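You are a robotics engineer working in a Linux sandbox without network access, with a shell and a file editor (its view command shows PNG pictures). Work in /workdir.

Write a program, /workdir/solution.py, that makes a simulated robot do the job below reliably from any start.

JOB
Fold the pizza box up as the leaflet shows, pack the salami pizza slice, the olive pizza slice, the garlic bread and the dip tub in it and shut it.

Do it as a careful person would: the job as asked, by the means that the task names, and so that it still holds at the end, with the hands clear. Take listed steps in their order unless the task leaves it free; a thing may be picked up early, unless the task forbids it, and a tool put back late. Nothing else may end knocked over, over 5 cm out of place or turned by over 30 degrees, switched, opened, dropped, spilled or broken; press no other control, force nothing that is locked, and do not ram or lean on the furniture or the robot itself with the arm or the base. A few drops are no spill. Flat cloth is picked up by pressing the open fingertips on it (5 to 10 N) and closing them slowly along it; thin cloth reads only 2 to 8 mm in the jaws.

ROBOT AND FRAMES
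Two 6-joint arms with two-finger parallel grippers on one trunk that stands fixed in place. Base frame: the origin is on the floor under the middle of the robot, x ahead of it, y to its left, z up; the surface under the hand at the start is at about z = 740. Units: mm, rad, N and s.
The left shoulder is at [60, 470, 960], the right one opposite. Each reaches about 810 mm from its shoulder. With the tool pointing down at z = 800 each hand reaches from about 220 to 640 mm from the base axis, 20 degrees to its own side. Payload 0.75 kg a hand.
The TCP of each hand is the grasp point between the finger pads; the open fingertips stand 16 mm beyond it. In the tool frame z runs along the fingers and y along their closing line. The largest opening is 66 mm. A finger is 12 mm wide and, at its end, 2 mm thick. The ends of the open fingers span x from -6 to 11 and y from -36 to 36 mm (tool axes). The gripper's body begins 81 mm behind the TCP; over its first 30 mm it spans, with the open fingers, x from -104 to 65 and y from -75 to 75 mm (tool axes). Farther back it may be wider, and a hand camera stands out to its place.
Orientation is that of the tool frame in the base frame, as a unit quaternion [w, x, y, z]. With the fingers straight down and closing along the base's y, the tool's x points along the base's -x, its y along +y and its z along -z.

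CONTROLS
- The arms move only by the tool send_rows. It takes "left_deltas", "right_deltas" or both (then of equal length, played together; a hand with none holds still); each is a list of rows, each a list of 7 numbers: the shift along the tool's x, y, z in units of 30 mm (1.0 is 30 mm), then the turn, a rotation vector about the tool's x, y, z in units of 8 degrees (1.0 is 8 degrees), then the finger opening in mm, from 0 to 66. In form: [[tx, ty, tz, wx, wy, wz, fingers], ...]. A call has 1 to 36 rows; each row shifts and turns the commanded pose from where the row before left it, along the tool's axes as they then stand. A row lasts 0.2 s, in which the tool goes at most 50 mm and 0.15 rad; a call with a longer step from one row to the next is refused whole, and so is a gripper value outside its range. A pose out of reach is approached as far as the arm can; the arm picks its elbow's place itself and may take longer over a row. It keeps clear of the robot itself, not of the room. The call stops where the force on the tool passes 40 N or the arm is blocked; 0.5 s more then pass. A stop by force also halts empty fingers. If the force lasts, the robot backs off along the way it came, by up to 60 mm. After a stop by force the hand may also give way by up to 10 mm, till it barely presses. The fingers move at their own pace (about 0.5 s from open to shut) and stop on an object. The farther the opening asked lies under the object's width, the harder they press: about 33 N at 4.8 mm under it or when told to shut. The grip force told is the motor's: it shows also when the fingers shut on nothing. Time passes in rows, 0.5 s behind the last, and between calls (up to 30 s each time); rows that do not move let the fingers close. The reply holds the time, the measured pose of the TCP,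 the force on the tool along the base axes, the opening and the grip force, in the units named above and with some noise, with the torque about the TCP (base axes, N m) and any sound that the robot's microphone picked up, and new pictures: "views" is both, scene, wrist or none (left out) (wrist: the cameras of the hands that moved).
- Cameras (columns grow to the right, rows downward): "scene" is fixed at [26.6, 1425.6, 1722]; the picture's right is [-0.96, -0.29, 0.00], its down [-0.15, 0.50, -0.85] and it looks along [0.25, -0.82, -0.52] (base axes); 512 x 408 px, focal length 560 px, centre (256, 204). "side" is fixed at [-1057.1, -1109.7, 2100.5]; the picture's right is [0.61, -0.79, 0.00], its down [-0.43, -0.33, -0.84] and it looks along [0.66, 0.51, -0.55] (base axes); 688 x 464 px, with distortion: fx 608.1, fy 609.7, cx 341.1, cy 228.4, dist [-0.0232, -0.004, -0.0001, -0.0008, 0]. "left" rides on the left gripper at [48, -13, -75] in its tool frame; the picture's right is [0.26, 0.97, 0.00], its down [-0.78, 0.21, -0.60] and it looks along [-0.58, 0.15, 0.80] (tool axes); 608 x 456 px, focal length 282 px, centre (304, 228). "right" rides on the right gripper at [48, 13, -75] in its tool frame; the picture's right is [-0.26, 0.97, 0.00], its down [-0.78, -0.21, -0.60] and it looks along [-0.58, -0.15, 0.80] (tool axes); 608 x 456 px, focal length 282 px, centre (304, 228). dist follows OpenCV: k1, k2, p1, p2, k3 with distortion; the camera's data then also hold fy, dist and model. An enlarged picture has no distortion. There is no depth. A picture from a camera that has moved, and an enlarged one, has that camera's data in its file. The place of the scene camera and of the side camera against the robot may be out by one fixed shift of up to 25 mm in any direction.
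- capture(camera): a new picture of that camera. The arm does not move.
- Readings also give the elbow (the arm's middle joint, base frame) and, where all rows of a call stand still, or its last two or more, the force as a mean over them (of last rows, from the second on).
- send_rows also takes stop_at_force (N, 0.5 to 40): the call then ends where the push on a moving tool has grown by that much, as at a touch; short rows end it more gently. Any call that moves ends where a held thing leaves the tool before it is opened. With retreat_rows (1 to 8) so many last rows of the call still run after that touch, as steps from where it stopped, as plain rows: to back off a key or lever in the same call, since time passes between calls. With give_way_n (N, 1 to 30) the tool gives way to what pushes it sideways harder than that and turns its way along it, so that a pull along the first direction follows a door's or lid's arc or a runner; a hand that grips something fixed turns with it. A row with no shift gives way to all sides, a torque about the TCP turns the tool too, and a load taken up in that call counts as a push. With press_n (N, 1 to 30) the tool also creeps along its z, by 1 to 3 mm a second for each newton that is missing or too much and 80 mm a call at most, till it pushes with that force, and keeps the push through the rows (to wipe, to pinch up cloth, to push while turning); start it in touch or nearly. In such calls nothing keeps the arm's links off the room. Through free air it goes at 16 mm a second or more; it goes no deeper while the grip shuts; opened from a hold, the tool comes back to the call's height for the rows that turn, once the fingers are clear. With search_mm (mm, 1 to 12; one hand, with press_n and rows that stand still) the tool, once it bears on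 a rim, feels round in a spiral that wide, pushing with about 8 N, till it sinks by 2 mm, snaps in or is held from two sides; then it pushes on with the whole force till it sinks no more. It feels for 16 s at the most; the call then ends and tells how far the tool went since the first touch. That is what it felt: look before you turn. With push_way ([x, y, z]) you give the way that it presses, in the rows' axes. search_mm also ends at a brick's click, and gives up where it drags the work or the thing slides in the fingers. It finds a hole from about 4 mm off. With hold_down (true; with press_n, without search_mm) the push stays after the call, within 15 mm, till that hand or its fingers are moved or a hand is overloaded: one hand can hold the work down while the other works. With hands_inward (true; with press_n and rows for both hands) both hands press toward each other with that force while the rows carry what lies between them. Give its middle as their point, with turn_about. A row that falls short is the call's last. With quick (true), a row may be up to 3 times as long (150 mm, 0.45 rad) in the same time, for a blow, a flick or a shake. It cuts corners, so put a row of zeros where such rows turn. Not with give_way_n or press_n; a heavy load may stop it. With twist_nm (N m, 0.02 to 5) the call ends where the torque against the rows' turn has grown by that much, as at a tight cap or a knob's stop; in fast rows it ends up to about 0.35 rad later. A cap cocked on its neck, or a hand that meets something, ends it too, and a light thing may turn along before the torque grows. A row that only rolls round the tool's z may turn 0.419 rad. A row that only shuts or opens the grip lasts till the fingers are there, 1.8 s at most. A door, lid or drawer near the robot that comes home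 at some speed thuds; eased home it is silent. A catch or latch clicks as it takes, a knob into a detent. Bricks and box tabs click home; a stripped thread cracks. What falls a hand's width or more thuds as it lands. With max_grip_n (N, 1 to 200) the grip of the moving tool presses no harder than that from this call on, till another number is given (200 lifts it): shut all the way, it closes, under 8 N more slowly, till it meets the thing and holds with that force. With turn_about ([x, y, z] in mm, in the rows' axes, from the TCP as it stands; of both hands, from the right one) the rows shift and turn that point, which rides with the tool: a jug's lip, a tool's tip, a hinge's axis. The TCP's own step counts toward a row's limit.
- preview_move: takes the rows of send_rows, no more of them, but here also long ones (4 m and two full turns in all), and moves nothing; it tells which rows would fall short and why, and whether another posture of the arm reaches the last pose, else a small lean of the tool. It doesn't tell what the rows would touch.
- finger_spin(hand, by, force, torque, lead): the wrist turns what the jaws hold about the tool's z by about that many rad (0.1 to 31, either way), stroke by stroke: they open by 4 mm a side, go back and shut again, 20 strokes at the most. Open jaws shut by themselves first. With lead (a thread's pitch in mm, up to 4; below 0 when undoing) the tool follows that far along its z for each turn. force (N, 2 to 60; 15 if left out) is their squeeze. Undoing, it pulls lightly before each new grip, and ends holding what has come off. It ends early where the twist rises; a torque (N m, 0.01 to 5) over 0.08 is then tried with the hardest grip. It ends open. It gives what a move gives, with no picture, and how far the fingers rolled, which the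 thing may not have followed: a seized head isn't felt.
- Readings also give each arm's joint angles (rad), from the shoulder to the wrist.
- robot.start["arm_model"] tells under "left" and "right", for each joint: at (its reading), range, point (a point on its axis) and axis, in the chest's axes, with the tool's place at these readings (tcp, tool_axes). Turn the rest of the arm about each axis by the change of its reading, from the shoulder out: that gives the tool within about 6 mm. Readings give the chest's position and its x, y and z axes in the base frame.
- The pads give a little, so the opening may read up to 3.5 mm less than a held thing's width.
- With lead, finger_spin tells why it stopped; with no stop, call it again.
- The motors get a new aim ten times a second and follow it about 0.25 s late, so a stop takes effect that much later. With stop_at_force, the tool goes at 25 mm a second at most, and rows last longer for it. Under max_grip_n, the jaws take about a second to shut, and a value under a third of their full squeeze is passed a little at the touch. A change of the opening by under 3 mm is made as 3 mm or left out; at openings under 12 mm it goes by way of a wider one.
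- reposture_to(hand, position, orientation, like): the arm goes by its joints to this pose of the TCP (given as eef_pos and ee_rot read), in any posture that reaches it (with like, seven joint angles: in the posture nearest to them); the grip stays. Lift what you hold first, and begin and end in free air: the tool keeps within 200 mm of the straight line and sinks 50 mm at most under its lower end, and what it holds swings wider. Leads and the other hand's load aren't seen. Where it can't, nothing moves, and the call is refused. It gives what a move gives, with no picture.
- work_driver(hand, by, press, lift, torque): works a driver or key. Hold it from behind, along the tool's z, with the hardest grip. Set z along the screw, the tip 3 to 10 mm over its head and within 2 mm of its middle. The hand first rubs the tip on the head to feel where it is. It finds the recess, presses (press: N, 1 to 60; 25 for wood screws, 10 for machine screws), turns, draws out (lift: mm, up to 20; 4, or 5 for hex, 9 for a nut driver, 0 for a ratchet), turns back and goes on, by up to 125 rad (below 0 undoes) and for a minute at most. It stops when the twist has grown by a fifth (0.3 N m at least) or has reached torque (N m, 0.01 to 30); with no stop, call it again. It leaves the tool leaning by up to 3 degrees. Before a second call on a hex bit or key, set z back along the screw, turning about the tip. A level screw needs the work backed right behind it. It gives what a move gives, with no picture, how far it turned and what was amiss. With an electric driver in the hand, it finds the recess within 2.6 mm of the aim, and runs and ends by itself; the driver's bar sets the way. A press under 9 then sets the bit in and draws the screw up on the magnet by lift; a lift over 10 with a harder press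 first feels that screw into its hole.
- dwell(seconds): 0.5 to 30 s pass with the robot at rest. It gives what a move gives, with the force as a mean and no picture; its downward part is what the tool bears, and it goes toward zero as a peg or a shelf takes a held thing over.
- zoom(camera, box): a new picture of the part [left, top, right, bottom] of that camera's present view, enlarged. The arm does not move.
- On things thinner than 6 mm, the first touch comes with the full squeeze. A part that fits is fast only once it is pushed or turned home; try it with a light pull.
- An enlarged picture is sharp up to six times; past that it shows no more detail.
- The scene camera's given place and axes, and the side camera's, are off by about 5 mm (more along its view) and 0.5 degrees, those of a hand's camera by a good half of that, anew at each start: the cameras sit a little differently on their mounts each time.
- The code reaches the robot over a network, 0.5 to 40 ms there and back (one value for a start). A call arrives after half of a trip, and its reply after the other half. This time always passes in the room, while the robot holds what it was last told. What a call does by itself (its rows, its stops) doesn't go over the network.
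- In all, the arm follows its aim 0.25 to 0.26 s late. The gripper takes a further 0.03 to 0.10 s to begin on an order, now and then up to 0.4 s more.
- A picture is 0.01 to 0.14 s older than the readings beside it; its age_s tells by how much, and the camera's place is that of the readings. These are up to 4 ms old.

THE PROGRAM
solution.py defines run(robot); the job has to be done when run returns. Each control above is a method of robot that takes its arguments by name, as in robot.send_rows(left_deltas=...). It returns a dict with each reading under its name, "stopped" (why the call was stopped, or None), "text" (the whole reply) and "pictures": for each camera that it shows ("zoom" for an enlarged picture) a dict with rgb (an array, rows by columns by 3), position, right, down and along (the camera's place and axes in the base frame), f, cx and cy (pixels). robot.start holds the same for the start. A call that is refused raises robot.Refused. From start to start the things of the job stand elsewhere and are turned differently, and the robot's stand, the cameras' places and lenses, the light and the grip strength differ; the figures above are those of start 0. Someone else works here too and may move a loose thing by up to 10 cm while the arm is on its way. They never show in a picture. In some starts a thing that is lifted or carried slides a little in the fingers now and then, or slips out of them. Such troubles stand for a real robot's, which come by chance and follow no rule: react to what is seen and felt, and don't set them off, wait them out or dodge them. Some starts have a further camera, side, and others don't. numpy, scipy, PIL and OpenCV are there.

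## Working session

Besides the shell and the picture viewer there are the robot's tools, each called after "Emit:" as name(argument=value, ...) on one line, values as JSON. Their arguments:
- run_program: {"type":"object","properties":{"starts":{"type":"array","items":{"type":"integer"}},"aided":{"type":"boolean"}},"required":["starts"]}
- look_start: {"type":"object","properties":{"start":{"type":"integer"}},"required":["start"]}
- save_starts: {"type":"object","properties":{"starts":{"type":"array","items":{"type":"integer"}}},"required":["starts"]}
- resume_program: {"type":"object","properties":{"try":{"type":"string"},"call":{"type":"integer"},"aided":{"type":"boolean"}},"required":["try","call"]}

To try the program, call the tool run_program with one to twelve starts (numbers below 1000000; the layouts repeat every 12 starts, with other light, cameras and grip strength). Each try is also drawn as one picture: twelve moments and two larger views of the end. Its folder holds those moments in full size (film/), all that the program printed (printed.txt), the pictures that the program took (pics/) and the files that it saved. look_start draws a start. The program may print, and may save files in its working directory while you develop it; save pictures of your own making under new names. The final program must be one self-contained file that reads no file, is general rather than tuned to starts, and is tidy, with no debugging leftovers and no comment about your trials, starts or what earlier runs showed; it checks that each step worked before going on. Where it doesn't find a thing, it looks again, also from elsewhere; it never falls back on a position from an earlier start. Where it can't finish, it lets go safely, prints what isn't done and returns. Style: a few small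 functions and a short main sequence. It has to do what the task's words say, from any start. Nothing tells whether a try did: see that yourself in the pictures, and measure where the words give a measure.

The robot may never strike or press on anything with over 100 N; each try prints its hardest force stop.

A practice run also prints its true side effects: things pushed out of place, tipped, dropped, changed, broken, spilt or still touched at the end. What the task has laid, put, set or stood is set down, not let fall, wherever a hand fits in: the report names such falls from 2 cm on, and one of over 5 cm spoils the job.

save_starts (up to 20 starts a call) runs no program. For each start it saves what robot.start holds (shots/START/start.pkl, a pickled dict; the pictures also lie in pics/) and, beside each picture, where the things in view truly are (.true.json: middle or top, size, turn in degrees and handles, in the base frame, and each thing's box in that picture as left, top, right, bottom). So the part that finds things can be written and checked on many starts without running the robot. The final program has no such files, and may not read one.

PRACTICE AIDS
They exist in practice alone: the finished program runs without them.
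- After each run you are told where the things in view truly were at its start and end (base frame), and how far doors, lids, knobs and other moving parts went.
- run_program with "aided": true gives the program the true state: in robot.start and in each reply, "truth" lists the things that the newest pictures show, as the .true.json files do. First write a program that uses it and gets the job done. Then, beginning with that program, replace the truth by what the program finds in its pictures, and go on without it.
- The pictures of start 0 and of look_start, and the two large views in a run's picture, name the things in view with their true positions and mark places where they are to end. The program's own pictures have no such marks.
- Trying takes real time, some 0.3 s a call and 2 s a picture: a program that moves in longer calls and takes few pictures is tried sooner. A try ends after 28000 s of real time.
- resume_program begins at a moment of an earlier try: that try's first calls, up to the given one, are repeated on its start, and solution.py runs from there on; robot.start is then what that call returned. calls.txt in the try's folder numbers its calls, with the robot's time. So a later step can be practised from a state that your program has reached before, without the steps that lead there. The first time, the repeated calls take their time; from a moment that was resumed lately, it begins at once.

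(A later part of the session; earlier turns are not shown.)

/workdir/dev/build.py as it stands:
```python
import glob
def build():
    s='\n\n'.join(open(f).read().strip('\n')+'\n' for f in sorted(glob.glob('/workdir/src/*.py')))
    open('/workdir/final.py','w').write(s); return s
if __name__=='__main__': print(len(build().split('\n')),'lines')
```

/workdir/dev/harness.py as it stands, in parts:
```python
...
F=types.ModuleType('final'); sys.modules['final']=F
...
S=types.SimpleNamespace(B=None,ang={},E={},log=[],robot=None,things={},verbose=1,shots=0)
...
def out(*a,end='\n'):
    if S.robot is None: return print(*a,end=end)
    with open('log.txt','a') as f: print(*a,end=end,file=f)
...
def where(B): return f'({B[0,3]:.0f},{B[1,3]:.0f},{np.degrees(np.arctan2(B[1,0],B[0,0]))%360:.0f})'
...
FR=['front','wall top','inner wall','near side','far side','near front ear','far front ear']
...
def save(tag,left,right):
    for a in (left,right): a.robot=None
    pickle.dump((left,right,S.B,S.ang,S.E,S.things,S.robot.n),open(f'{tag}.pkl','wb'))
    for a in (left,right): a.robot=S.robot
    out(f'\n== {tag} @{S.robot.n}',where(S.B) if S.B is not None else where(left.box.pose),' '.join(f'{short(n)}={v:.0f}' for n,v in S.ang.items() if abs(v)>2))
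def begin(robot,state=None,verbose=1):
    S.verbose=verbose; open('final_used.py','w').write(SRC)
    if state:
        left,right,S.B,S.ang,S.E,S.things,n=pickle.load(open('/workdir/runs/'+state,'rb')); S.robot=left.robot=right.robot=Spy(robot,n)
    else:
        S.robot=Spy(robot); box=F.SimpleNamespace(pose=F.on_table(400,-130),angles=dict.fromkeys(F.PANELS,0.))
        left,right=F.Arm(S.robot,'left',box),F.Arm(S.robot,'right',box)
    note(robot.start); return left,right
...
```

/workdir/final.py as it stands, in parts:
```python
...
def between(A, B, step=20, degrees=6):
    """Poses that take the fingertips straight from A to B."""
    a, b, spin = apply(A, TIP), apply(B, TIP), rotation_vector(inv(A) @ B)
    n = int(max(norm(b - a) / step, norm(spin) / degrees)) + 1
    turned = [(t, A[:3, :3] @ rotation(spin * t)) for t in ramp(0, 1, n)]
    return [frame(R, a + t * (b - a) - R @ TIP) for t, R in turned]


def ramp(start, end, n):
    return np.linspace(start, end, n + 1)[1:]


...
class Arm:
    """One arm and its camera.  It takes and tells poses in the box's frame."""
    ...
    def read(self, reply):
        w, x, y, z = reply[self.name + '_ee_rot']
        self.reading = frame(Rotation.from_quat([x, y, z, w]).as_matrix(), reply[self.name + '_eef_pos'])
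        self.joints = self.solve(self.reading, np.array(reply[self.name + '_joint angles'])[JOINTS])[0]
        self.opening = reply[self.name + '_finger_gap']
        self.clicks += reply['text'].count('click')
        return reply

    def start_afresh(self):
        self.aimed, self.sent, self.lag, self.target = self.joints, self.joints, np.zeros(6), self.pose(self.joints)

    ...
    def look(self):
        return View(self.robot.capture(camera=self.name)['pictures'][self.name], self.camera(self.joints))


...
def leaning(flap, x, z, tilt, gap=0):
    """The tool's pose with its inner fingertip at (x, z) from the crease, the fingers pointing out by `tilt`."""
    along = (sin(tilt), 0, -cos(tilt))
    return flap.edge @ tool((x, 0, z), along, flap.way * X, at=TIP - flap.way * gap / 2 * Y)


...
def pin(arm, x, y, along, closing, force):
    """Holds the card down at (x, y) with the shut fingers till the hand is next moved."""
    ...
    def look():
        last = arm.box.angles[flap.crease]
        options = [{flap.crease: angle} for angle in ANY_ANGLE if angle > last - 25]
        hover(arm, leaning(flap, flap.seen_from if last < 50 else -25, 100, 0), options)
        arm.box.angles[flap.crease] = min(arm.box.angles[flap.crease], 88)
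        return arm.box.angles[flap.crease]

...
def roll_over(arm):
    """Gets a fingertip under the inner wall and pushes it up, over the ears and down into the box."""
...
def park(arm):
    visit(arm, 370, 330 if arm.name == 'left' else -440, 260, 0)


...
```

```bash
cd /workdir && cat dev/harness.py; cat runs/116_start112/solution.py; ls runs/115_start113 runs/116_start113; head -c 1500 runs/115_start113/calls.txt; wc -l runs/115_start113/calls.txt; cat runs/115_start113/printed.txt | tail -30; cat runs/116_start113/log.txt
```

```text
"""dev: runs final.py's steps with logging against the truth, saves/restores state"""
import sys,pickle,time,types,traceback,numpy as np
sys.path.insert(0,'/workdir/dev')
from build import build
from exp import boxframe,Logged
from steps import NAMES
F=types.ModuleType('final'); sys.modules['final']=F
SRC=build(); exec(compile(SRC.replace('    return pose if score >','    spot.score = score; return pose if score >'),'/workdir/final.py','exec'),F.__dict__)
np.set_printoptions(precision=1,suppress=True,linewidth=170)
REN={'top':'wall top','inner':'inner wall','flap':'lid flap'}
S=types.SimpleNamespace(B=None,ang={},E={},log=[],robot=None,things={},verbose=1,shots=0)
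def short(n): return ''.join(w[0] for w in n.split())+('' if ' ' in n else n[1:3])
def out(*a,end='\n'):
    if S.robot is None: return print(*a,end=end)
    with open('log.txt','a') as f: print(*a,end=end,file=f)
def note(r):
    if r.get('truth'):
        S.B=boxframe(r,S.B)
        for t in r['truth']:
            if 'now' in t: n=NAMES[t['name'][10:]]; S.ang[REN.get(n,n)]=t['now']
            else: S.things[t['name']]=t
class Spy(Logged):
    def __getattr__(s,k):
        f=getattr(s._r,k)
        def g(**kw):
            r=f(**kw); s.n+=1; note(r)
            if k=='capture' and kw['camera'] in ('left','right'): S.shots+=1; S.pos=r['pictures'][kw['camera']]['position']
            if k=='capture' and S.verbose>5:
                from kin import reading
                h=kw['camera']; out('creep',F.six(F.inv(reading(s.last,h))@F.camera_frame(r['pictures'][h])@F.inv(F.inv(reading(s.start,h))@F.camera_frame(s.start['pictures'][h]))).round(2)*10,end=' ')
            if k!='capture': s.last=r
            odd=[l[:70] for l in r['text'].split('\n') if not l.startswith(('t:','left_','right_','chest','left joints','right joints','stops so far','picture','Picture')) and l.strip()]
            if odd and k!='capture' and S.verbose: out(f' >>{s.n}',odd[:2],end=' ')
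            return r
        return g
def wrap(name,after):
    f=getattr(F,name)
    def g(*a,**k):
        r=f(*a,**k); after(r,*a,**k); return r
    setattr(F,name,g)
def where(B): return f'({B[0,3]:.0f},{B[1,3]:.0f},{np.degrees(np.arctan2(B[1,0],B[0,0]))%360:.0f})'
def after_locate(r,view,box,options,*a,**k):
    if S.robot is None: return
    S.fit=r; S.log.append(dict(call=S.robot.n,shot=S.shots-1,pos=S.pos,camera=view.camera,guess=box,options=options,a=a,k=k,fit=r,B=S.B,ang=dict(S.ang)))
    if r is None: out(f' NOFIT@{S.robot.n}',end=' ')
def after_survey(r,arm,*a,**k):
    if S.B is not None: S.E[arm.name]=S.B@F.inv(arm.box.pose)
    if S.verbose>1: out(arm.name,'cal',arm.errors,arm.mount[:3,3],where(arm.box.pose),S.B is not None and where(S.B))
def after_sight(r,arm,options=({},),*a,**k):
    if not r: return
    txt=' '.join(f'{short(c)}={arm.box.angles[c]:.0f}'+(f'/{S.ang.get(c,0):.0f}' if S.B is not None else '') for c in options[0])
    if S.B is not None and arm.name in S.E:
        p=F.apply(arm.at,F.TIP)*(1,1,0); e=F.apply(F.inv(S.B)@S.E[arm.name]@arm.box.pose,p)-p
        if S.verbose>1 or np.abs(e).max()>4: txt+=' e'+','.join(f'{x:.0f}' for x in e)
    if S.verbose>1 or S.fit.misses>.15*S.fit.hits: txt+=f' h{S.fit.hits}-{S.fit.misses}'
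    if txt and S.verbose: out(f'[{txt.strip()}]',end=' ')
wrap('locate',after_locate); wrap('survey',after_survey); wrap('sight',after_sight)
def watch(name):
    f=getattr(F,name)
    def g(arm,flap,*a,**k):
        S.flap=flap; S.first=True
        if S.verbose>1: out('\n'+name[:2],end=' ')
        if name=='wedge' and a: out('P%d/%d/%d'%a,end=' ')
        try: return f(arm,flap,*a,**k)
        finally: S.flap=None
    setattr(F,name,g)
S.flap=None; watch('wedge'); watch('overbend')
def spy_follow(arm,path,**k):
    ok=follow0(arm,path,**k); fl=S.flap
    if fl and S.verbose>1 and S.B is not None and (('max_grip_n' in k or len(path)==8) and ('press_n' in k or path[-1][1]==0) or S.verbose>2 and 'press_n' in k):
        T=F.inv(fl.edge)@F.inv(S.B)@S.E[arm.name]@arm.pose(arm.joints); p=F.apply(T,F.TIP-fl.way*arm.opening/2*F.Y); o=F.apply(T,F.TIP+fl.way*arm.opening/2*F.Y)
        out(f"<{S.ang[fl.crease]:.0f}{'+%.0f'%S.ang['inner wall'] if fl.crease=='wall top' else ''} g{arm.opening:.0f}/{S.robot.last[arm.name+'_grip_force']:.0f} t{np.degrees(np.arcsin(T[0,2])):.1f} {p[0]:.0f},{p[2]:.1f} o{o[2]:.1f} f{F.norm(S.robot.last[arm.name+'_contact_force']):.0f}>",end='')
    return ok
follow0=F.Arm.follow; F.Arm.follow=spy_follow
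def state(): return ' '.join(f'{short(n)}={v:.0f}' for n,v in S.ang.items() if abs(v)>2)
def tell(name,names=None):
    def after(r,*a,**k):
        if S.verbose: out(f"\n{name}@{S.robot.n}",'' if r is None else r,where(S.B) if S.B is not None else '',' '.join(f'{S.ang.get(n,0):.0f}' for n in names or ()),end=' ')
    wrap(name,after)
FR=['front','wall top','inner wall','near side','far side','near front ear','far front ear']
tell('roll_over',FR); tell('click_home',FR); tell('turn_ear',[n for n in F.PANELS if 'ear' in n.split()]); tell('lift_back',['back','lid'])
def rel(name):
    t=S.things.get(name)
    if not t or S.B is None: return ''
    p=F.apply(F.inv(S.B),t['centre']); return f"({p[0]:.0f},{p[1]:.0f},{t['centre'][2]-740-t['size'][2]/2:.0f} y{(t['yaw']-np.degrees(np.arctan2(S.B[1,0],S.B[0,0]))+180)%360-180:.0f} t{t['tilt']})"
def after_plan(r,arm,lying,food,*a):
    S.food=food.name
    if r is None: out('NOPLAN',food.name[:3],end=' '); return
    st,e,_,g=r; S.plan=f"l{np.degrees(np.arctan2(g[1,1],g[0,1])):.0f} p{np.degrees(np.arcsin(g[2,0])):.0f} r{np.degrees(np.arcsin(g[2,1])):.0f} to({e[0,3]:.0f},{e[1,3]:.0f} y{F.six(e)[5]:.0f})"
wrap('plan',after_plan)
wrap('take',lambda r,arm,e,pose,w: out(f"\n{S.food[:3]}@{S.robot.n} {S.plan} {r} g{arm.opening:.0f}/{S.robot.last['left_grip_force']:.0f}",end=' '))
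wrap('bring',lambda r,arm,poses,w: (w and r) or out(f"bring {r} g{arm.opening:.0f}",rel(S.food) if w else f"{S.ang.get('back',0):.0f}+{S.ang.get('lid',0):.0f} {where(S.B) if S.B is not None else ''}",end=' '))
S.spots={}
wrap('spot',lambda r,view,food,*a: S.spots.__setitem__(food.name,(F.spot.score,0 if r is None else (r[2,3]-740)/100)))
def after_inspect(r,arm,lying,food,pose):
    p=lying.get(food.name); q=None if p is None else F.inv(arm.box.pose)@p
    if S.verbose<2 and r and abs(q[:2,3]).max()>100 and S.spots[food.name][0]>.7: return
    out("[%.0f%+.0f"%tuple(100*np.array(S.spots[food.name])),'none' if p is None else f'{q[0,3]:.0f},{q[1,3]:.0f}',rel(food.name)*bool(not r or abs(q[:2,3]).max()<100 or S.verbose>1)+']',end=' ')
wrap('inspect',after_inspect)
S.food=''
def save(tag,left,right):
    for a in (left,right): a.robot=None
    pickle.dump((left,right,S.B,S.ang,S.E,S.things,S.robot.n),open(f'{tag}.pkl','wb'))
    for a in (left,right): a.robot=S.robot
    out(f'\n== {tag} @{S.robot.n}',where(S.B) if S.B is not None else where(left.box.pose),' '.join(f'{short(n)}={v:.0f}' for n,v in S.ang.items() if abs(v)>2))
def begin(robot,state=None,verbose=1):
    S.verbose=verbose; open('final_used.py','w').write(SRC)
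    if state:
        left,right,S.B,S.ang,S.E,S.things,n=pickle.load(open('/workdir/runs/'+state,'rb')); S.robot=left.robot=right.robot=Spy(robot,n)
    else:
        S.robot=Spy(robot); box=F.SimpleNamespace(pose=F.on_table(400,-130),angles=dict.fromkeys(F.PANELS,0.))
        left,right=F.Arm(S.robot,'left',box),F.Arm(S.robot,'right',box)
    note(robot.start); return left,right
def go(robot,first=0,last=99,state=None,verbose=1,then=None):
    left,right=begin(robot,state,verbose); t=time.time()
    try:
        for k,(name,step) in list(enumerate(F.STEPS))[first:last+1]:
            step(left,right); save(f's{k}',left,right)
        if then: then(left,right)
        print('DONE')
    except F.NotDone as e: out('\nNOT DONE:',e); print('NOT DONE',S.robot.n,e); save('fail',left,right)
    except Exception: out(traceback.format_exc()[-1500:]); print(traceback.format_exc()[-400:])
    finally:
        pickle.dump(S.log,open('log.pkl','wb')); print(f'{time.time()-t:.0f}s')
move0=F.Arm.move
def spy_move(arm,pose,gap=None,within=8):
    ok=move0(arm,pose,gap,within)
    if not ok and S.verbose:
        e=F.apply(arm.at,F.TIP)-F.apply(pose,F.TIP)
        if F.norm(e)>(3.5 if S.verbose>1 else max(5,within+1)): out(f"MISS@{S.robot.n}",','.join(f'{x:.0f}' for x in e),'f'+','.join(f'{x:.0f}' for x in S.robot.last[arm.name+'_contact_force']),end=' ')
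    return ok
F.Arm.move=spy_move
import sys; sys.path.insert(0,'/workdir/dev')
from stack import *
def run(robot):
    x=round([t for t in robot.start['truth'] if t['name']=='pizza box'][0]['centre'][0])
    if x==416: return go(robot,0,2,None,verbose=2,then=front)
    offset={435:(0,0,-20),447:(-20,0,10),350:(15,15,-10),399:(-30,10,0),358:(0,-25,20),426:(-10,-10,-15)}[x]
    go(robot,0,0,None,verbose=2,then=lambda l,r:stack(l,r,offset))
runs/115_start113:
calls.txt
film
film.png
pics
printed.txt
solution.py

runs/116_start113:
calls.txt
film
film.png
final_used.py
log.pkl
log.txt
pics
pin.pkl
printed.txt
rolled.pkl
s0.pkl
s1.pkl
s2.pkl
solution.py
wt.pkl
1 2.2 s send_rows
2 2.2 s capture
3 7.0 s send_rows
4 8.3 s send_rows
5 9.6 s send_rows
6 10.9 s send_rows
7 12.2 s send_rows
8 13.4 s send_rows
9 13.4 s capture
10 16.6 s send_rows
11 16.6 s capture
12 20.8 s send_rows
13 20.8 s capture
14 26.7 s send_rows
15 26.7 s capture
16 31.2 s send_rows
17 31.2 s capture
18 35.5 s send_rows
19 35.5 s capture
20 43.5 s send_rows
21 43.5 s capture
22 47.3 s send_rows
23 50.0 s send_rows
24 50.0 s capture
25 53.3 s send_rows
26 53.4 s capture
27 58.6 s send_rows
28 58.6 s capture
29 62.6 s send_rows
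30 62.6 s capture
31 67.9 s send_rows
32 67.9 s capture
33 72.4 s send_rows
34 75.4 s send_rows
35 75.4 s capture
36 78.4 s send_rows
37 79.6 s send_rows
38 80.3 s send_rows
39 81.0 s send_rows
40 82.1 s send_rows
41 83.0 s send_rows
42 83.9 s send_rows
43 84.8 s send_rows
44 85.8 s send_rows
45 86.7 s send_rows
46 87.6 s send_rows
47 88.5 s send_rows
48 89.4 s send_rows
49 90.3 s send_rows
50 91.2 s send_rows
51 92.1 s send_rows
52 93.0 s send_rows
53 94.0 s send_rows
54 94.9 s send_rows
55 95.8 s send_rows
56 96.7 s send_rows
57 97.6 s send_rows
58 98.5 s send_rows
59 99.4 s send_rows
60 100.3 s send_rows
61 101.2 s send_rows
62 102.2 s send_rows
63 103.1 s send_rows
64 104.0 s send_rows
65 104.9 s send_rows
66 110.8 s send_rows
67 112.9 s send_rows
68 114.3 s send_rows
69 115.6 s send_rows
70 116.5 s send_rows
71 117.8 s send_rows
72 118.5 s send_rows
73 119.5 s send_rows
74 119.5 s capture
75 122.1 s send_rows
76 122.1 s capture
77 123.9 680 runs/115_start113/calls.txt
Stopped because the box was lost from sight. Not done: rolling the front wall, folding up the flaps of the lid, raising the back wall, packing the food, shutting the lid
right cal [ 0.  -0.2 -0.2  4.2 -0.1  0.1 -0.   0.   1.8  0.1 -0.   0.   0.   0.  -0.  -0.   0.1  0. ] [ 49.6  11.3 -77.6] (411,-120,153) (416,-127,154)
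[e2,-4,1 h120-0] right cal [ 0.  -0.3 -0.5  3.6  0.4 -1.9  0.   0.  -0.6  0.2  0.2  0.   0.3  0.   0.1 -0.2  0.1 -0. ] [ 49.5  11.3 -77.5] (383,-125,156) (388,-134,155)
left cal [ 0.  -0.1  0.2 -0.6 -0.7 -0.8 -0.   0.   0.6  0.  -0.1 -0.   0.4 -0.2 -0.  -0.1  0.   0. ] [ 43.   -9.7 -70.3] (391,-134,155) (388,-134,155)

== s0 @33 (388,-134,155) 
[fs=0/0 e1,-0,0 h102-0] 
we P20/25/4 MISS@39 2,1,-4 f3,1,-7 <0 g58/10 t-2.4 -10,0.2 o-2.4 f27><19 g57/6 t13.0 -10,0.1 o12.9 f31><34 g56/2 t25.2 -9,0.6 o24.1 f28>[fs=16/14 e1,-0,0 h124-0] 
we <14 g60/8 t0.6 -14,-0.2 o0.5 f18><29 g59/8 t11.5 -14,0.1 o11.9 f21><52 g53/4 t31.6 -10,1.1 o28.9 f15>[fs=27/26 e1,0,0 h132-1] 
we <26 g60/8 t0.2 -19,-0.3 o-0.1 f19><42 g58/8 t11.2 -19,0.1 o11.4 f18><70 g50/0 t31.0 -17,1.0 o26.6 f17>[fs=38/38 e0,-1,-0 h89-0] 
we <45 g55/6 t0.9 -23,-0.5 o0.4 f17><66 g48/1 t11.2 -23,-0.4 o8.9 f20><87 g44/0 t31.6 -22,0.9 o24.2 f18>[fs=48/48 e1,-1,-0 h92-0] [e1,-1,-0 h92-0] 
we <66 g46/5 t0.1 -29,-0.7 o-0.7 f22><78 g44/0 t11.0 -29,-0.3 o8.2 f21><98 g41/0 t31.0 -28,0.7 o21.8 f18>[fs=57/56 e1,-0,-0 h92-0] [e1,-0,-0 h93-0] 
ov <56 g16/0 t0.3 14,33.2 o33.3 f8><56 g0/26 t57.2 -8,19.8 o19.8 f10>[fs=55/54 e0,1,0 h94-0] [e0,0,0 h92-0] 
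ov <54 g12/0 t-0.2 17,26.9 o26.8 f16><141 g3/33 t58.0 -29,22.7 o24.9 f20>[fs=84/84 e1,-0,-0 h78-11] 
ov <84 g20/0 t-0.1 -8,30.0 o29.9 f7><142 g2/33 t57.0 -25,20.5 o22.3 f14>[fs=85/84 e1,-1,0 h73-11] [e1,1,0 h112-0] [ns=2/1 e1,0,0 h110-0] 
we P20/25/4 <1 g58/14 t-2.9 -10,-0.9 o-3.9 f24><15 g57/8 t8.7 -9,-0.5 o8.0 f31><30 g56/5 t20.9 -9,0.0 o19.8 f31>[ns=12/12 e1,-0,0 h152-1] 
we <15 g57/10 t-3.1 -12,-0.8 o-4.0 f25><31 g55/6 t9.1 -12,-0.3 o8.5 f26> >>264 ['stopped in row 6 (right hand): the force on the tool passed its limit '] <16 g59/0 t19.2 -11,-0.1 o19.2 f13>[ns=16/16 e0,1,0 h152-1] [e1,0,0 h112-0] [e1,0,0 h132-2] 
we <16 g60/9 t-0.6 -14,-0.8 o-1.4 f23><29 g58/9 t9.4 -14,-0.7 o8.7 f25><56 g54/3 t29.6 -13,0.2 o26.7 f24>[ns=28/29 e1,0,0 h112-1] 
we <29 g60/8 t-1.1 -20,-0.7 o-1.9 f20><46 g56/6 t9.2 -19,-0.5 o8.5 f24><73 g49/0 t29.0 -18,0.4 o24.4 f23>[ns=39/40 e-0,-0,1 h111-2] 
we <52 g49/3 t-0.7 -22,-0.7 o-1.3 f25><64 g48/0 t9.7 -22,-0.4 o7.6 f27><86 g44/0 t29.8 -21,0.3 o22.1 f24>[ns=48/48 e0,0,0 h116-1] [e1,-0,0 h111-0] [e1,0,0 h114-1] 
we <67 g45/3 t-1.5 -30,-0.9 o-2.1 f23><79 g44/0 t8.9 -30,-0.7 o6.1 f24><101 g40/0 t29.3 -29,0.4 o19.7 f25>[ns=57/57 e0,0,1 h115-0] 
ov <57 g18/0 t-0.0 11,32.0 o32.0 f8><141 g2/33 t56.8 -32,25.4 o27.1 f30>[ns=83/83 e-0,1,0 h100-9] 
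ov <83 g20/0 t0.2 -3,30.8 o30.9 f6><144 g2/33 t57.4 -25,18.0 o19.9 f27>[ns=87/86 e1,1,1 h98-9] 
== s1 @382 (405,-165,179) ns=86 nfe=-9 nbe=-9 fs=84 ffe=-6 fbe=-6
[e0,1,0 h120-4] [nbe=-9/-9 e0,0,0 h122-0] 
turn_ear@396  (409,-172,178) -9 86 -6 -6 [nfe=-4/-9 e1,-0,0 h75-19] 
turn_ear@407  (408,-173,178) 86 86 -6 -6 [e0,1,0 h127-4] [e1,1,1 h105-0] [fbe=-6/-6 e1,-2,-0 h117-7] 
turn_ear@431  (367,-189,179) 86 86 -6 85 [ffe=-5/-6 e-1,2,1 h363-7] 
turn_ear@441  (368,-190,179) 86 86 85 85 
== s2 @444 (366,-185,179) ns=87 nfe=86 nbe=86 fs=84 ffe=85 fbe=85
[wt=-2/0 e-0,0,-0 h77-0] 
we P20/25/4 <1+-0 g65/21 t-2.5 -13,-0.7 o-3.6 f25><10+9 g59/7 t12.8 -7,-0.6 o12.4 f29><19+14 g58/3 t24.7 -7,-0.4 o23.9 f28>[wt=5/5 e-1,1,0 h66-0] 
we P24/21/6 <6+-1 g65/18 t-2.4 -13,-0.8 o-3.6 f30><15+9 g57/11 t13.5 -5,-0.6 o12.7 f33><6+-0 g55/0 t25.2 -5,-0.3 o22.9 f32>[wt=7/6 e-1,1,0 h81-0] [e1,-1,-0 h138-0] [e-1,1,-0 h78-0] 
we <6+-0 g61/13 t-2.6 -9,-0.9 o-3.6 f25><16+9 g60/10 t12.5 -8,-0.7 o12.3 f25><35+14 g57/2 t32.1 -7,0.2 o30.6 f24>[wt=14/15 e-1,0,0 h78-5] 
we <15+-1 g58/6 t1.0 -6,-1.1 o-0.0 f21><23+4 g57/4 t12.3 -6,-0.8 o11.4 f23><39+11 g55/0 t32.4 -5,-0.0 o29.7 f19>[wt=19/18 e-1,1,0 h91-0] 
we <18+-0 g59/9 t1.4 -9,-0.9 o0.5 f21><28+5 g58/7 t12.8 -9,-0.5 o12.4 f22><45+11 g55/0 t32.7 -8,0.3 o30.1 f20>[wt=22/22 e-1,1,-0 h90-0] 
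we MISS@592 2,2,-3 f-0,0,-8 <22+-0 g60/8 t1.6 -11,-1.0 o0.7 f23><32+4 g58/9 t13.0 -11,-0.5 o12.5 f22><51+10 g54/0 t32.6 -10,0.1 o29.4 f19>[wt=27/26 e-0,1,0 h79-0] ns=87 nfe=85 wt=26 nbe=85 fs=84 ffe=85 fbe=84

== wt @607 (368,-210,177) ns=87 nfe=85 wt=26 nbe=85 fs=84 ffe=85 fbe=84
[e1,-0,-1 h137-4] [e-1,-1,0 h52-0] 
== pin @619 (393,-85,177) ns=87 nfe=85 wt=26 nbe=85 fs=84 ffe=85 fbe=84
[e1,0,0 h59-1] 
roll_over@627 True (395,-85,177) 90 98 59 90 91 91 91 
== rolled @627 (395,-85,177) ns=90 nfe=91 fro=90 wt=98 iw=59 nbe=85 fs=91 ffe=91 fbe=84
```

```bash
cd /workdir && sed -n 440,680p runs/115_start113/calls.txt | awk '{printf "%s:%s:%s ",$1,$2,substr($4,1,1)} END{print ""}'; cat dev/exp.py | head -80; ls runs/115_start113/pics | tail -30
```

```text
440:645.2:s 441:650.2:s 442:654.7:d 443:657.0:s 444:658.1:s 445:659.6:s 446:661.4:s 447:662.1:s 448:665.9:s 449:665.9:c 450:668.0:s 451:669.0:s 452:670.3:s 453:671.6:s 454:672.7:s 455:674.0:s 456:675.8:s 457:675.8:c 458:678.1:s 459:679.6:s 460:681.7:s 461:681.7:c 462:683.5:s 463:684.5:s 464:685.6:s 465:690.5:s 466:695.0:d 467:697.4:s 468:698.5:s 469:699.8:s 470:704.4:s 471:704.4:c 472:705.9:s 473:706.8:s 474:707.7:s 475:712.8:s 476:717.3:d 477:719.6:s 478:720.7:s 479:722.0:s 480:723.8:s 481:724.5:s 482:728.3:s 483:729.4:s 484:729.4:c 485:732.1:s 486:733.0:s 487:734.1:s 488:735.2:s 489:736.1:s 490:737.1:s 491:738.0:s 492:738.9:s 493:739.8:s 494:740.7:s 495:741.6:s 496:742.5:s 497:743.5:s 498:744.4:s 499:745.3:s 500:746.2:s 501:747.1:s 502:748.0:s 503:748.9:s 504:749.8:s 505:750.7:s 506:756.6:s 507:758.8:s 508:760.9:s 509:764.4:d 510:765.7:s 511:766.6:s 512:767.8:s 513:768.5:s 514:769.6:s 515:769.6:c 516:773.0:s 517:774.1:s 518:775.2:s 519:776.1:s 520:777.0:s 521:778.0:s 522:778.9:s 523:779.8:s 524:780.7:s 525:781.6:s 526:782.5:s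 527:783.4:s 528:784.3:s 529:785.2:s 530:786.2:s 531:787.1:s 532:788.0:s 533:788.9:s 534:789.8:s 535:790.7:s 536:792.0:s 537:794.3:s 538:796.4:s 539:799.9:d 540:801.2:s 541:802.1:s 542:803.2:s 543:804.0:s 544:805.3:s 545:805.3:c 546:811.4:s 547:811.4:c 548:813.9:s 549:814.8:s 550:815.7:s 551:817.6:s 552:818.7:s 553:820.0:s 554:823.8:s 555:823.8:c 556:825.9:s 557:827.0:s 558:827.7:s 559:828.5:s 560:829.6:s 561:830.5:s 562:831.4:s 563:832.3:s 564:833.2:s 565:839.1:s 566:841.2:s 567:843.4:s 568:846.9:d 569:848.2:s 570:849.1:s 571:850.2:s 572:850.9:s 573:852.0:s 574:852.0:c 575:855.5:s 576:856.6:s 577:857.8:s 578:858.7:s 579:859.6:s 580:860.5:s 581:861.4:s 582:867.3:s 583:869.4:s 584:871.6:s 585:875.1:d 586:876.4:s 587:877.3:s 588:878.4:s 589:879.1:s 590:880.5:s 591:880.5:c 592:886.4:s 593:886.4:c 594:888.6:s 595:889.5:s 596:890.9:s 597:893.5:s 598:894.6:s 599:895.9:s 600:900.5:s 601:900.5:c 602:902.9:s 603:904.4:s 604:906.7:s 605:906.8:c 606:908.9:s 607:910.0:s 608:910.7:s 609:911.4:s 610:919.5:s 611:927.2:s 612:932.5:s 613:934.0:s 614:935.7:s 615:936.4:s 616:939.8:s 617:941.5:s 618:942.6:s 619:943.9:s 620:945.4:s 621:946.9:s 622:948.5:s 623:950.0:s 624:951.5:s 625:952.4:s 626:954.6:s 627:955.8:s 628:957.1:s 629:958.6:s 630:960.1:s 631:961.7:s 632:963.2:s 633:964.8:s 634:965.7:s 635:967.4:s 636:968.5:s 637:969.8:s 638:971.3:s 639:972.9:s 640:974.4:s 641:975.9:s 642:977.4:s 643:978.4:s 644:980.1:s 645:981.2:s 646:982.6:s 647:984.1:s 648:985.7:s 649:987.2:s 650:988.7:s 651:990.3:s 652:991.2:s 653:993.1:s 654:994.6:s 655:995.5:s 656:999.1:s 657:999.1:c 658:1002.6:s 659:1002.7:c 660:1010.0:s 661:1010.0:c 662:1018.3:s 663:1018.3:c 664:1023.2:s 665:1026.5:s 666:1026.5:c 667:1030.0:s 668:1030.1:c 669:1034.5:s 670:1034.5:c 671:1040.2:s 672:1040.2:c 673:1044.1:s 674:1044.1:c 675:1052.5:s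 676:1052.6:c 677:1061.3:s 678:1061.3:c 679:1066.6:s 680:1067.5:s 
from arms import *
from an2 import truth_frame
import os
class Logged:
    """dev: counts calls, logs replies"""
    def __init__(s,robot,n=0): s._r=robot; s.n=n; s.start=robot.start; s.Refused=robot.Refused; s.log=[]
    def __getattr__(s,k):
        f=getattr(s._r,k)
        def g(**kw):
            r=f(**kw); s.n+=1; return r
        return g
def setup(robot):
    rig=Rig(robot); B=truth_frame(robot.start['truth']); obs=[]
    P=lambda u,v,z=0:apply(B,[u,v,z]); D=lambda *d:B[:3,:3]@np.array(d,float)
    for h,views in (('right',[(P(-60,40,150),D(0,-.2,-1),D(0,-1,0)),(P(0,-20,130),D(0,-.4,-1),D(1,-.3,0)*-1),(P(0,150,110),D(0,0,-1),D(-1,-1,0))]),('left',[(P(-60,-120,150),D(0,.6,-1),D(0,-1,0)),(P(0,-60,120),D(0,.8,-1),D(1,-.3,0)),(P(-40,-150,100),D(0,.3,-1),D(.5,-1,0))])):
        for p,z,y in views:
            r=rig.go(h,tool(p,z,y),gap=66,views='wrist'); r['hand']=h; obs.append(r)
        if h=='right': rig.go(h,tool(P(40,200,150),D(0,0,-1),D(0,-1,0)),gap=0)
    calibrate(rig,B,obs)
    return rig,B,P,D
def save(rig,B,tag):
    print('== saved',tag,'at call',rig.robot.n)
    pickle.dump((rig.arm,B,rig.robot.n),open(f'{tag}.pkl','wb'))
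def load(robot,f):
    arm,B,n=pickle.load(open('/workdir/runs/'+f,'rb')); rig=Rig.__new__(Rig); rig.robot=Logged(robot,n); rig.arm=arm; rig.last=robot.start; rig.n=0; rig.log=[]
    P=lambda u,v,z=0:apply(B,[u,v,z]); D=lambda *d:B[:3,:3]@np.array(d,float)
    return rig,B,P,D
def boxframe(r,B0):
    T={t['name']:t for t in r['truth']}
    loc={'right side':(96.5,0),'left side':(-96.5,0),'front wall':(0,-101.7),'back wall':(0,101.7)}
    a=[];w=[];ya=[]
    if 'pizza box' in T: a.append((0,0)); w.append(T['pizza box']['centre'][:2]); ya.append(T['pizza box']['yaw'])
    for n,p in loc.items():
        if 'pizza box '+n in T: a.append(p); w.append(T['pizza box '+n]['pivot'][:2])
    if len(a)<2: return B0
    a=np.array(a,float);w=np.array(w,float); za=(a-a.mean(0))@[1,1j]; zw=(w-w.mean(0))@[1,1j]
    th=np.angle((zw*za.conj()).sum()+sum(15000*np.exp(1j*np.radians(y)) for y in ya)); B=turn((0,0,1),np.degrees(th)); B[:2,3]=w.mean(0)-B[:2,:2]@a.mean(0); B[2,3]=TABLE
    return B
644_right.json
644_right.png
646_right.json
646_right.png
654_right.json
654_right.png
659_left.json
659_left.png
712_left.json
712_left.png
715_left.json
715_left.png
717_left.json
717_left.png
719_left.json
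719_left.png
722_right.json
722_right.png
724_right.json
724_right.png
726_right.json
726_right.png
728_right.json
728_right.png
730_right.json
730_right.png
732_right.json
732_right.png
735_right.json
735_right.png
```

```bash
cd /workdir && cat > dev/front.py <<'EOF'
from harness import *
import harness
def adopt(robot,state):
    left,right=begin(robot,state,2); S.robot.n=604
    for a in (left,right): a.read(robot.start); a.start_afresh(); a.gap=66 if a is left else 0
    left.box.pose=F.inv(S.E['left'])@S.B
    return left,right
def say(tag,arm): out(f"\n{tag}@{S.robot.n} g{arm.opening:.0f} c{arm.clicks}",where(S.B),' '.join(f'{S.ang.get(n,0):.0f}' for n in FR),end=' ')
EOF
cat > solution.py <<'EOF'
import sys; sys.path.insert(0,'/workdir/dev')
from front import *
def run(robot):
    left,right=adopt(robot,'116_start113/pin.pkl'); say('start',left)
    f=F.Arm.follow
    def follow(arm,path,**k):
        ok=True
        for i in range(0,len(path),12):
            ok=f(arm,path[i:i+12],**k); say('f',arm)
            if not ok: break
        return ok
    F.Arm.follow=follow
    F.roll_over(left); F.Arm.follow=f; F.park(right); say('parked',left); save('rolled',left,right)
    left.look()
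    print(open('log.txt').read())
EOF
```

```text
(no output)
```

Emit:
resume_program(try="115_start113", call=604, aided=true)

```text
start 113: the program ran to its end; ended at 942 s after 17 calls; force stops 1, the hardest at 40 N; side effects: pizza box front is still touched; pizza box inner is still touched; picture: runs/117_start113/film.png
truly, at the start (base frame, mm): pizza box middle [416.0, -127.0, 741.0], turned 154.0 degrees; salami pizza slice middle [603.0, 388.0, 762.0], turned -139.0 degrees; pizza box inside top [416.0, -129.0, 743.0], turned 154.0 degrees; olive pizza slice middle [539.0, 317.0, 762.0], turned 36.0 degrees; garlic bread middle [461.0, 268.0, 761.0], turned 134.0 degrees; dip tub middle [399.0, 220.0, 763.0], turned 128.0 degrees; pizza box right side middle [308.0, -75.0, 741.0], turned to 0.0 degrees (shut 90.0, open 0.0); pizza box right front ear middle [364.0, 40.0, 741.0], turned to -0.0 degrees (shut 90.0, open 0.0); pizza box front wall middle [472.0, -14.0, 741.0], turned to -0.0 degrees (shut 90.0, open 0.0); pizza box wall top middle [484.0, 10.0, 741.0], turned to -0.0 degrees (shut 90.0, open 0.0); pizza box inner wall middle [495.0, 34.0, 741.0], turned to 0.0 degrees (shut 90.0, open 0.0); pizza box right back ear middle [253.0, -187.0, 741.0], turned to 0.0 degrees (shut 90.0, open 0.0); pizza box back wall middle [361.0, -241.0, 741.0], turned to -0.0 degrees (shut 90.0, open 0.0); pizza box left side middle [525.0, -180.0, 741.0], turned to 0.0 degrees (shut 90.0, open 0.0); pizza board middle [511.0, 306.0, 746.0], turned 128.0 degrees; pizza box left front ear middle [581.0, -66.0, 741.0], turned to -0.0 degrees (shut 90.0, open 0.0)
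truly, at the end (base frame, mm): pizza box middle [393.0, -79.0, 741.0], turned 178.0 degrees; salami pizza slice middle [603.0, 388.0, 762.0], turned -139.0 degrees; pizza box inside top [393.0, -81.0, 743.0], turned 178.0 degrees; olive pizza slice middle [539.0, 317.0, 762.0], turned 36.0 degrees; garlic bread middle [461.0, 268.0, 761.0], turned 134.0 degrees; dip tub middle [399.0, 220.0, 763.0], turned 128.0 degrees; pizza box wall top middle [397.0, 20.0, 790.0], turned to 83.7 degrees (shut 90.0, open 0.0); pizza box inner wall middle [396.0, 10.0, 768.0], turned to 80.5 degrees (shut 90.0, open 0.0); pizza box front wall middle [397.0, 23.0, 766.0], turned to 89.2 degrees (shut 90.0, open 0.0); pizza box left front ear middle [464.0, 16.0, 766.0], turned to 89.8 degrees (shut 90.0, open 0.0); pizza box right front ear middle [329.0, 22.0, 766.0], turned to 89.6 degrees (shut 90.0, open 0.0); pizza box left side middle [490.0, -83.0, 766.0], turned to 88.8 degrees (shut 90.0, open 0.0); pizza box right side middle [296.0, -75.0, 766.0], turned to 88.8 degrees (shut 90.0, open 0.0); pizza box right back ear middle [319.0, -176.0, 766.0], turned to 85.7 degrees (shut 90.0, open 0.0); pizza box left back ear middle [459.0, -183.0, 766.0], turned to 84.4 degrees (shut 90.0, open 0.0); pizza box back wall middle [387.0, -205.0, 741.0], turned to 0.0 degrees (shut 90.0, open 0.0)
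truly, parts that move: pizza box right side turns from 90 (shut) to 0 (open) degrees: 0 at the start, 0 to 145.6 on the way, 88.8 at the end; pizza box right front ear turns from 90 (shut) to 0 (open) degrees: -0 at the start, -21.7 to 149.5 on the way, 89.6 at the end; pizza box front wall turns from 90 (shut) to 0 (open) degrees: -0 at the start, -3 to 90.6 on the way, 89.2 at the end; pizza box wall top turns from 90 (shut) to 0 (open) degrees: -0 at the start, -0.2 to 89 on the way, 83.7 at the end; pizza box inner wall turns from 90 (shut) to 0 (open) degrees: 0 at the start, -0.4 to 80.5 on the way, 80.5 at the end; pizza box right back ear turns from 90 (shut) to 0 (open) degrees: 0 at the start, -22.1 to 149.7 on the way, 85.7 at the end; pizza box back wall turns from 90 (shut) to 0 (open) degrees: -0 at the start, -0.8 to 0.5 on the way, 0 at the end; pizza box left side turns from 90 (shut) to 0 (open) degrees: 0 at the start, -0.1 to 144.5 on the way, 88.8 at the end

start@604 g66 c0 (391,-78,178) 0 11 16 86 84 86 84 
f@605 g66 c0 (391,-78,178) 0 11 16 86 84 86 84 [e0,-0,-0 h60-0] 
f@607 g0 c0 (391,-78,178) 0 11 16 86 84 86 84 
f@608 g0 c0 (391,-78,178) 0 11 16 86 84 86 84 
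f@609 g0 c0 (392,-78,178) -0 12 20 86 84 86 84 
f@610 g0 c0 (392,-78,178) 2 28 38 86 84 86 84 
f@611 g24 c0 (392,-78,178) 20 35 39 86 84 86 84 
f@612 g50 c0 (392,-78,178) 47 38 37 86 84 86 84 
f@613 g50 c0 (392,-78,178) 74 36 35 86 83 88 87 
f@614 g50 c0 (392,-78,178) 91 41 38 86 83 92 94 
f@615 g38 c0 (392,-78,178) 90 68 47 87 87 94 94 
f@616 g16 c0 (392,-78,178) 90 89 72 89 89 91 91 
f@617 g15 c0 (392,-78,178) 90 86 75 89 89 91 91 
roll_over@617 True (392,-78,178) 90 86 75 89 89 91 91 
parked@620 g15 c0 (393,-79,178) 89 84 80 89 89 90 90 
== rolled @620 (393,-79,178) ns=89 nfe=90 fro=89 wt=84 iw=80 nbe=86 fs=89 ffe=90 fbe=84
```

```bash
cd /workdir && cat > solution.py <<'EOF'
import sys; sys.path.insert(0,'/workdir/dev')
from front import *
def run(robot):
    left,right=adopt(robot,'116_start113/pin.pkl'); say('start',left)
    F.roll_over(left); F.park(right); say('parked',left); save('rolled',left,right)
    f=F.Arm.follow
    def follow(arm,path,**k):
        ok=f(arm,path,**k); say('f',arm); return ok
    F.Arm.follow=follow
    arm=left
    def pose(x, z, tilt=0):
        return F.leaning(F.FRONT, x, z, tilt)
    arm.clicks = 0
    for low in (5,3):
        arm.follow([(pose(-11, 16), 26)] * 2 + [(pose(-11, z), 26) for z in F.ramp(16, low, 4)])
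        arm.follow([(pose(-8, low + 1), 0)] * 3)
        for tilt in (-8, 4, -8, 4, -8, 4, 0):
            arm.follow([(p, 0) for p in F.between(arm.aim, pose(-5, low + 1, tilt), degrees=2.5)])
        if arm.clicks >= 2:
            break
    save('rocked',left,right)
    left.look()
    print(open('log.txt').read())
EOF
```

```text
(no output)
```

Emit:
resume_program(try="115_start113", call=604, aided=true)

```text
start 113: the program ran to its end; ended at 965 s after 31 calls; force stops 0; side effects: pizza box front is still touched; pizza box inner is still touched; picture: runs/118_start113/film.png
truly, at the start (base frame, mm): pizza box middle [416.0, -127.0, 741.0], turned 154.0 degrees; salami pizza slice middle [603.0, 388.0, 762.0], turned -139.0 degrees; pizza box inside top [416.0, -129.0, 743.0], turned 154.0 degrees; olive pizza slice middle [539.0, 317.0, 762.0], turned 36.0 degrees; garlic bread middle [461.0, 268.0, 761.0], turned 134.0 degrees; dip tub middle [399.0, 220.0, 763.0], turned 128.0 degrees; pizza box right side middle [308.0, -75.0, 741.0], turned to 0.0 degrees (shut 90.0, open 0.0); pizza box right front ear middle [364.0, 40.0, 741.0], turned to -0.0 degrees (shut 90.0, open 0.0); pizza box front wall middle [472.0, -14.0, 741.0], turned to -0.0 degrees (shut 90.0, open 0.0); pizza box wall top middle [484.0, 10.0, 741.0], turned to -0.0 degrees (shut 90.0, open 0.0); pizza box inner wall middle [495.0, 34.0, 741.0], turned to 0.0 degrees (shut 90.0, open 0.0); pizza box right back ear middle [253.0, -187.0, 741.0], turned to 0.0 degrees (shut 90.0, open 0.0); pizza box back wall middle [361.0, -241.0, 741.0], turned to -0.0 degrees (shut 90.0, open 0.0); pizza box left side middle [525.0, -180.0, 741.0], turned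 to 0.0 degrees (shut 90.0, open 0.0); pizza board middle [511.0, 306.0, 746.0], turned 128.0 degrees; pizza box left front ear middle [581.0, -66.0, 741.0], turned to -0.0 degrees (shut 90.0, open 0.0)
truly, at the end (base frame, mm): pizza box middle [393.0, -80.0, 742.0], turned 179.0 degrees; salami pizza slice middle [603.0, 388.0, 762.0], turned -139.0 degrees; pizza box inside top [393.0, -82.0, 743.0], turned 179.0 degrees; olive pizza slice middle [539.0, 317.0, 762.0], turned 36.0 degrees; garlic bread middle [461.0, 268.0, 761.0], turned 134.0 degrees; pizza box front wall middle [394.0, 22.0, 766.0], turned to 90.0 degrees (shut 90.0, open 0.0); pizza box inner wall middle [394.0, 15.0, 768.0], turned to 110.2 degrees (shut 90.0, open 0.0); pizza box wall top middle [394.0, 19.0, 791.0], turned to 69.9 degrees (shut 90.0, open 0.0); pizza box right front ear middle [326.0, 20.0, 766.0], turned to 89.6 degrees (shut 90.0, open 0.0); pizza box right side middle [296.0, -78.0, 766.0], turned to 88.4 degrees (shut 90.0, open 0.0); pizza box left side middle [490.0, -81.0, 766.0], turned to 88.4 degrees (shut 90.0, open 0.0); pizza box right back ear middle [321.0, -179.0, 767.0], turned to 85.4 degrees (shut 90.0, open 0.0); pizza box left back ear middle [461.0, -182.0, 767.0], turned to 84.0 degrees (shut 90.0, open 0.0); pizza box back wall middle [391.0, -206.0, 742.0], turned to -0.4 degrees (shut 90.0, open 0.0); pizza box lid flap middle [387.0, -442.0, 742.0], turned to 0.0 degrees (shut 90.0, open 0.0); pizza box lid middle [389.0, -326.0, 742.0], turned to -0.0 degrees (shut 90.0, open 0.0)
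truly, parts that move: pizza box right side turns from 90 (shut) to 0 (open) degrees: 0 at the start, 0 to 88.9 on the way, 88.4 at the end; pizza box right front ear turns from 90 (shut) to 0 (open) degrees: -0 at the start, -0 to 91.9 on the way, 89.6 at the end; pizza box front wall turns from 90 (shut) to 0 (open) degrees: -0 at the start, -0 to 90.6 on the way, 90 at the end; pizza box wall top turns from 90 (shut) to 0 (open) degrees: -0 at the start, -0 to 84.9 on the way, 69.9 at the end; pizza box inner wall turns from 90 (shut) to 0 (open) degrees: 0 at the start, 0 to 110.9 on the way, 110.2 at the end; pizza box right back ear turns from 90 (shut) to 0 (open) degrees: 0 at the start, 0 to 85.8 on the way, 85.4 at the end; pizza box back wall turns from 90 (shut) to 0 (open) degrees: -0 at the start, -2.5 to 0.6 on the way, -0.4 at the end; pizza box left side turns from 90 (shut) to 0 (open) degrees: 0 at the start, 0 to 88.9 on the way, 88.4 at the end

start@604 g66 c0 (391,-78,178) 0 11 16 86 84 86 84 [e-0,0,0 h60-0] 
roll_over@613 True (392,-77,178) 90 82 82 89 89 91 91 
parked@616 g15 c0 (392,-79,178) 90 77 89 89 89 90 90 
== rolled @616 (392,-79,178) ns=89 nfe=90 fro=90 wt=77 iw=89 nbe=86 fs=89 ffe=90 fbe=84

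f@617 g26 c0 (393,-79,178) 88 75 84 88 88 90 90 
f@618 g8 c0 (391,-83,178) 90 71 109 88 88 90 90 
f@619 g8 c0 (391,-80,178) 90 71 110 88 88 90 90 
f@620 g8 c0 (392,-80,179) 90 73 107 88 88 90 90 
f@621 g8 c0 (392,-80,179) 90 72 108 88 88 90 90 
f@622 g8 c0 (394,-80,179) 90 74 107 88 88 90 90 
f@623 g8 c0 (394,-79,179) 90 72 108 88 88 90 90 
f@624 g8 c0 (393,-80,179) 90 74 107 88 88 90 90 
f@625 g8 c0 (393,-80,179) 90 73 107 88 88 90 90 
f@626 g24 c0 (393,-80,179) 88 64 96 88 88 90 90 
f@627 g9 c0 (390,-83,179) 90 71 109 88 88 90 90 
f@628 g9 c0 (389,-80,178) 90 71 109 88 88 90 90 
f@629 g8 c0 (393,-79,179) 90 71 109 88 88 90 90 
f@630 g8 c0 (392,-78,179) 90 69 111 88 88 90 90 
f@631 g8 c0 (393,-79,179) 90 71 109 88 88 90 90 
f@632 g8 c0 (392,-78,179) 90 70 111 88 88 90 90 
f@633 g8 c0 (393,-80,179) 90 71 109 88 88 90 90 
f@634 g8 c0 (393,-80,179) 90 70 110 88 88 90 90 
== rocked @634 (393,-80,179) ns=88 nfe=90 fro=90 wt=70 iw=110 nbe=85 fs=88 ffe=90 fbe=84
```

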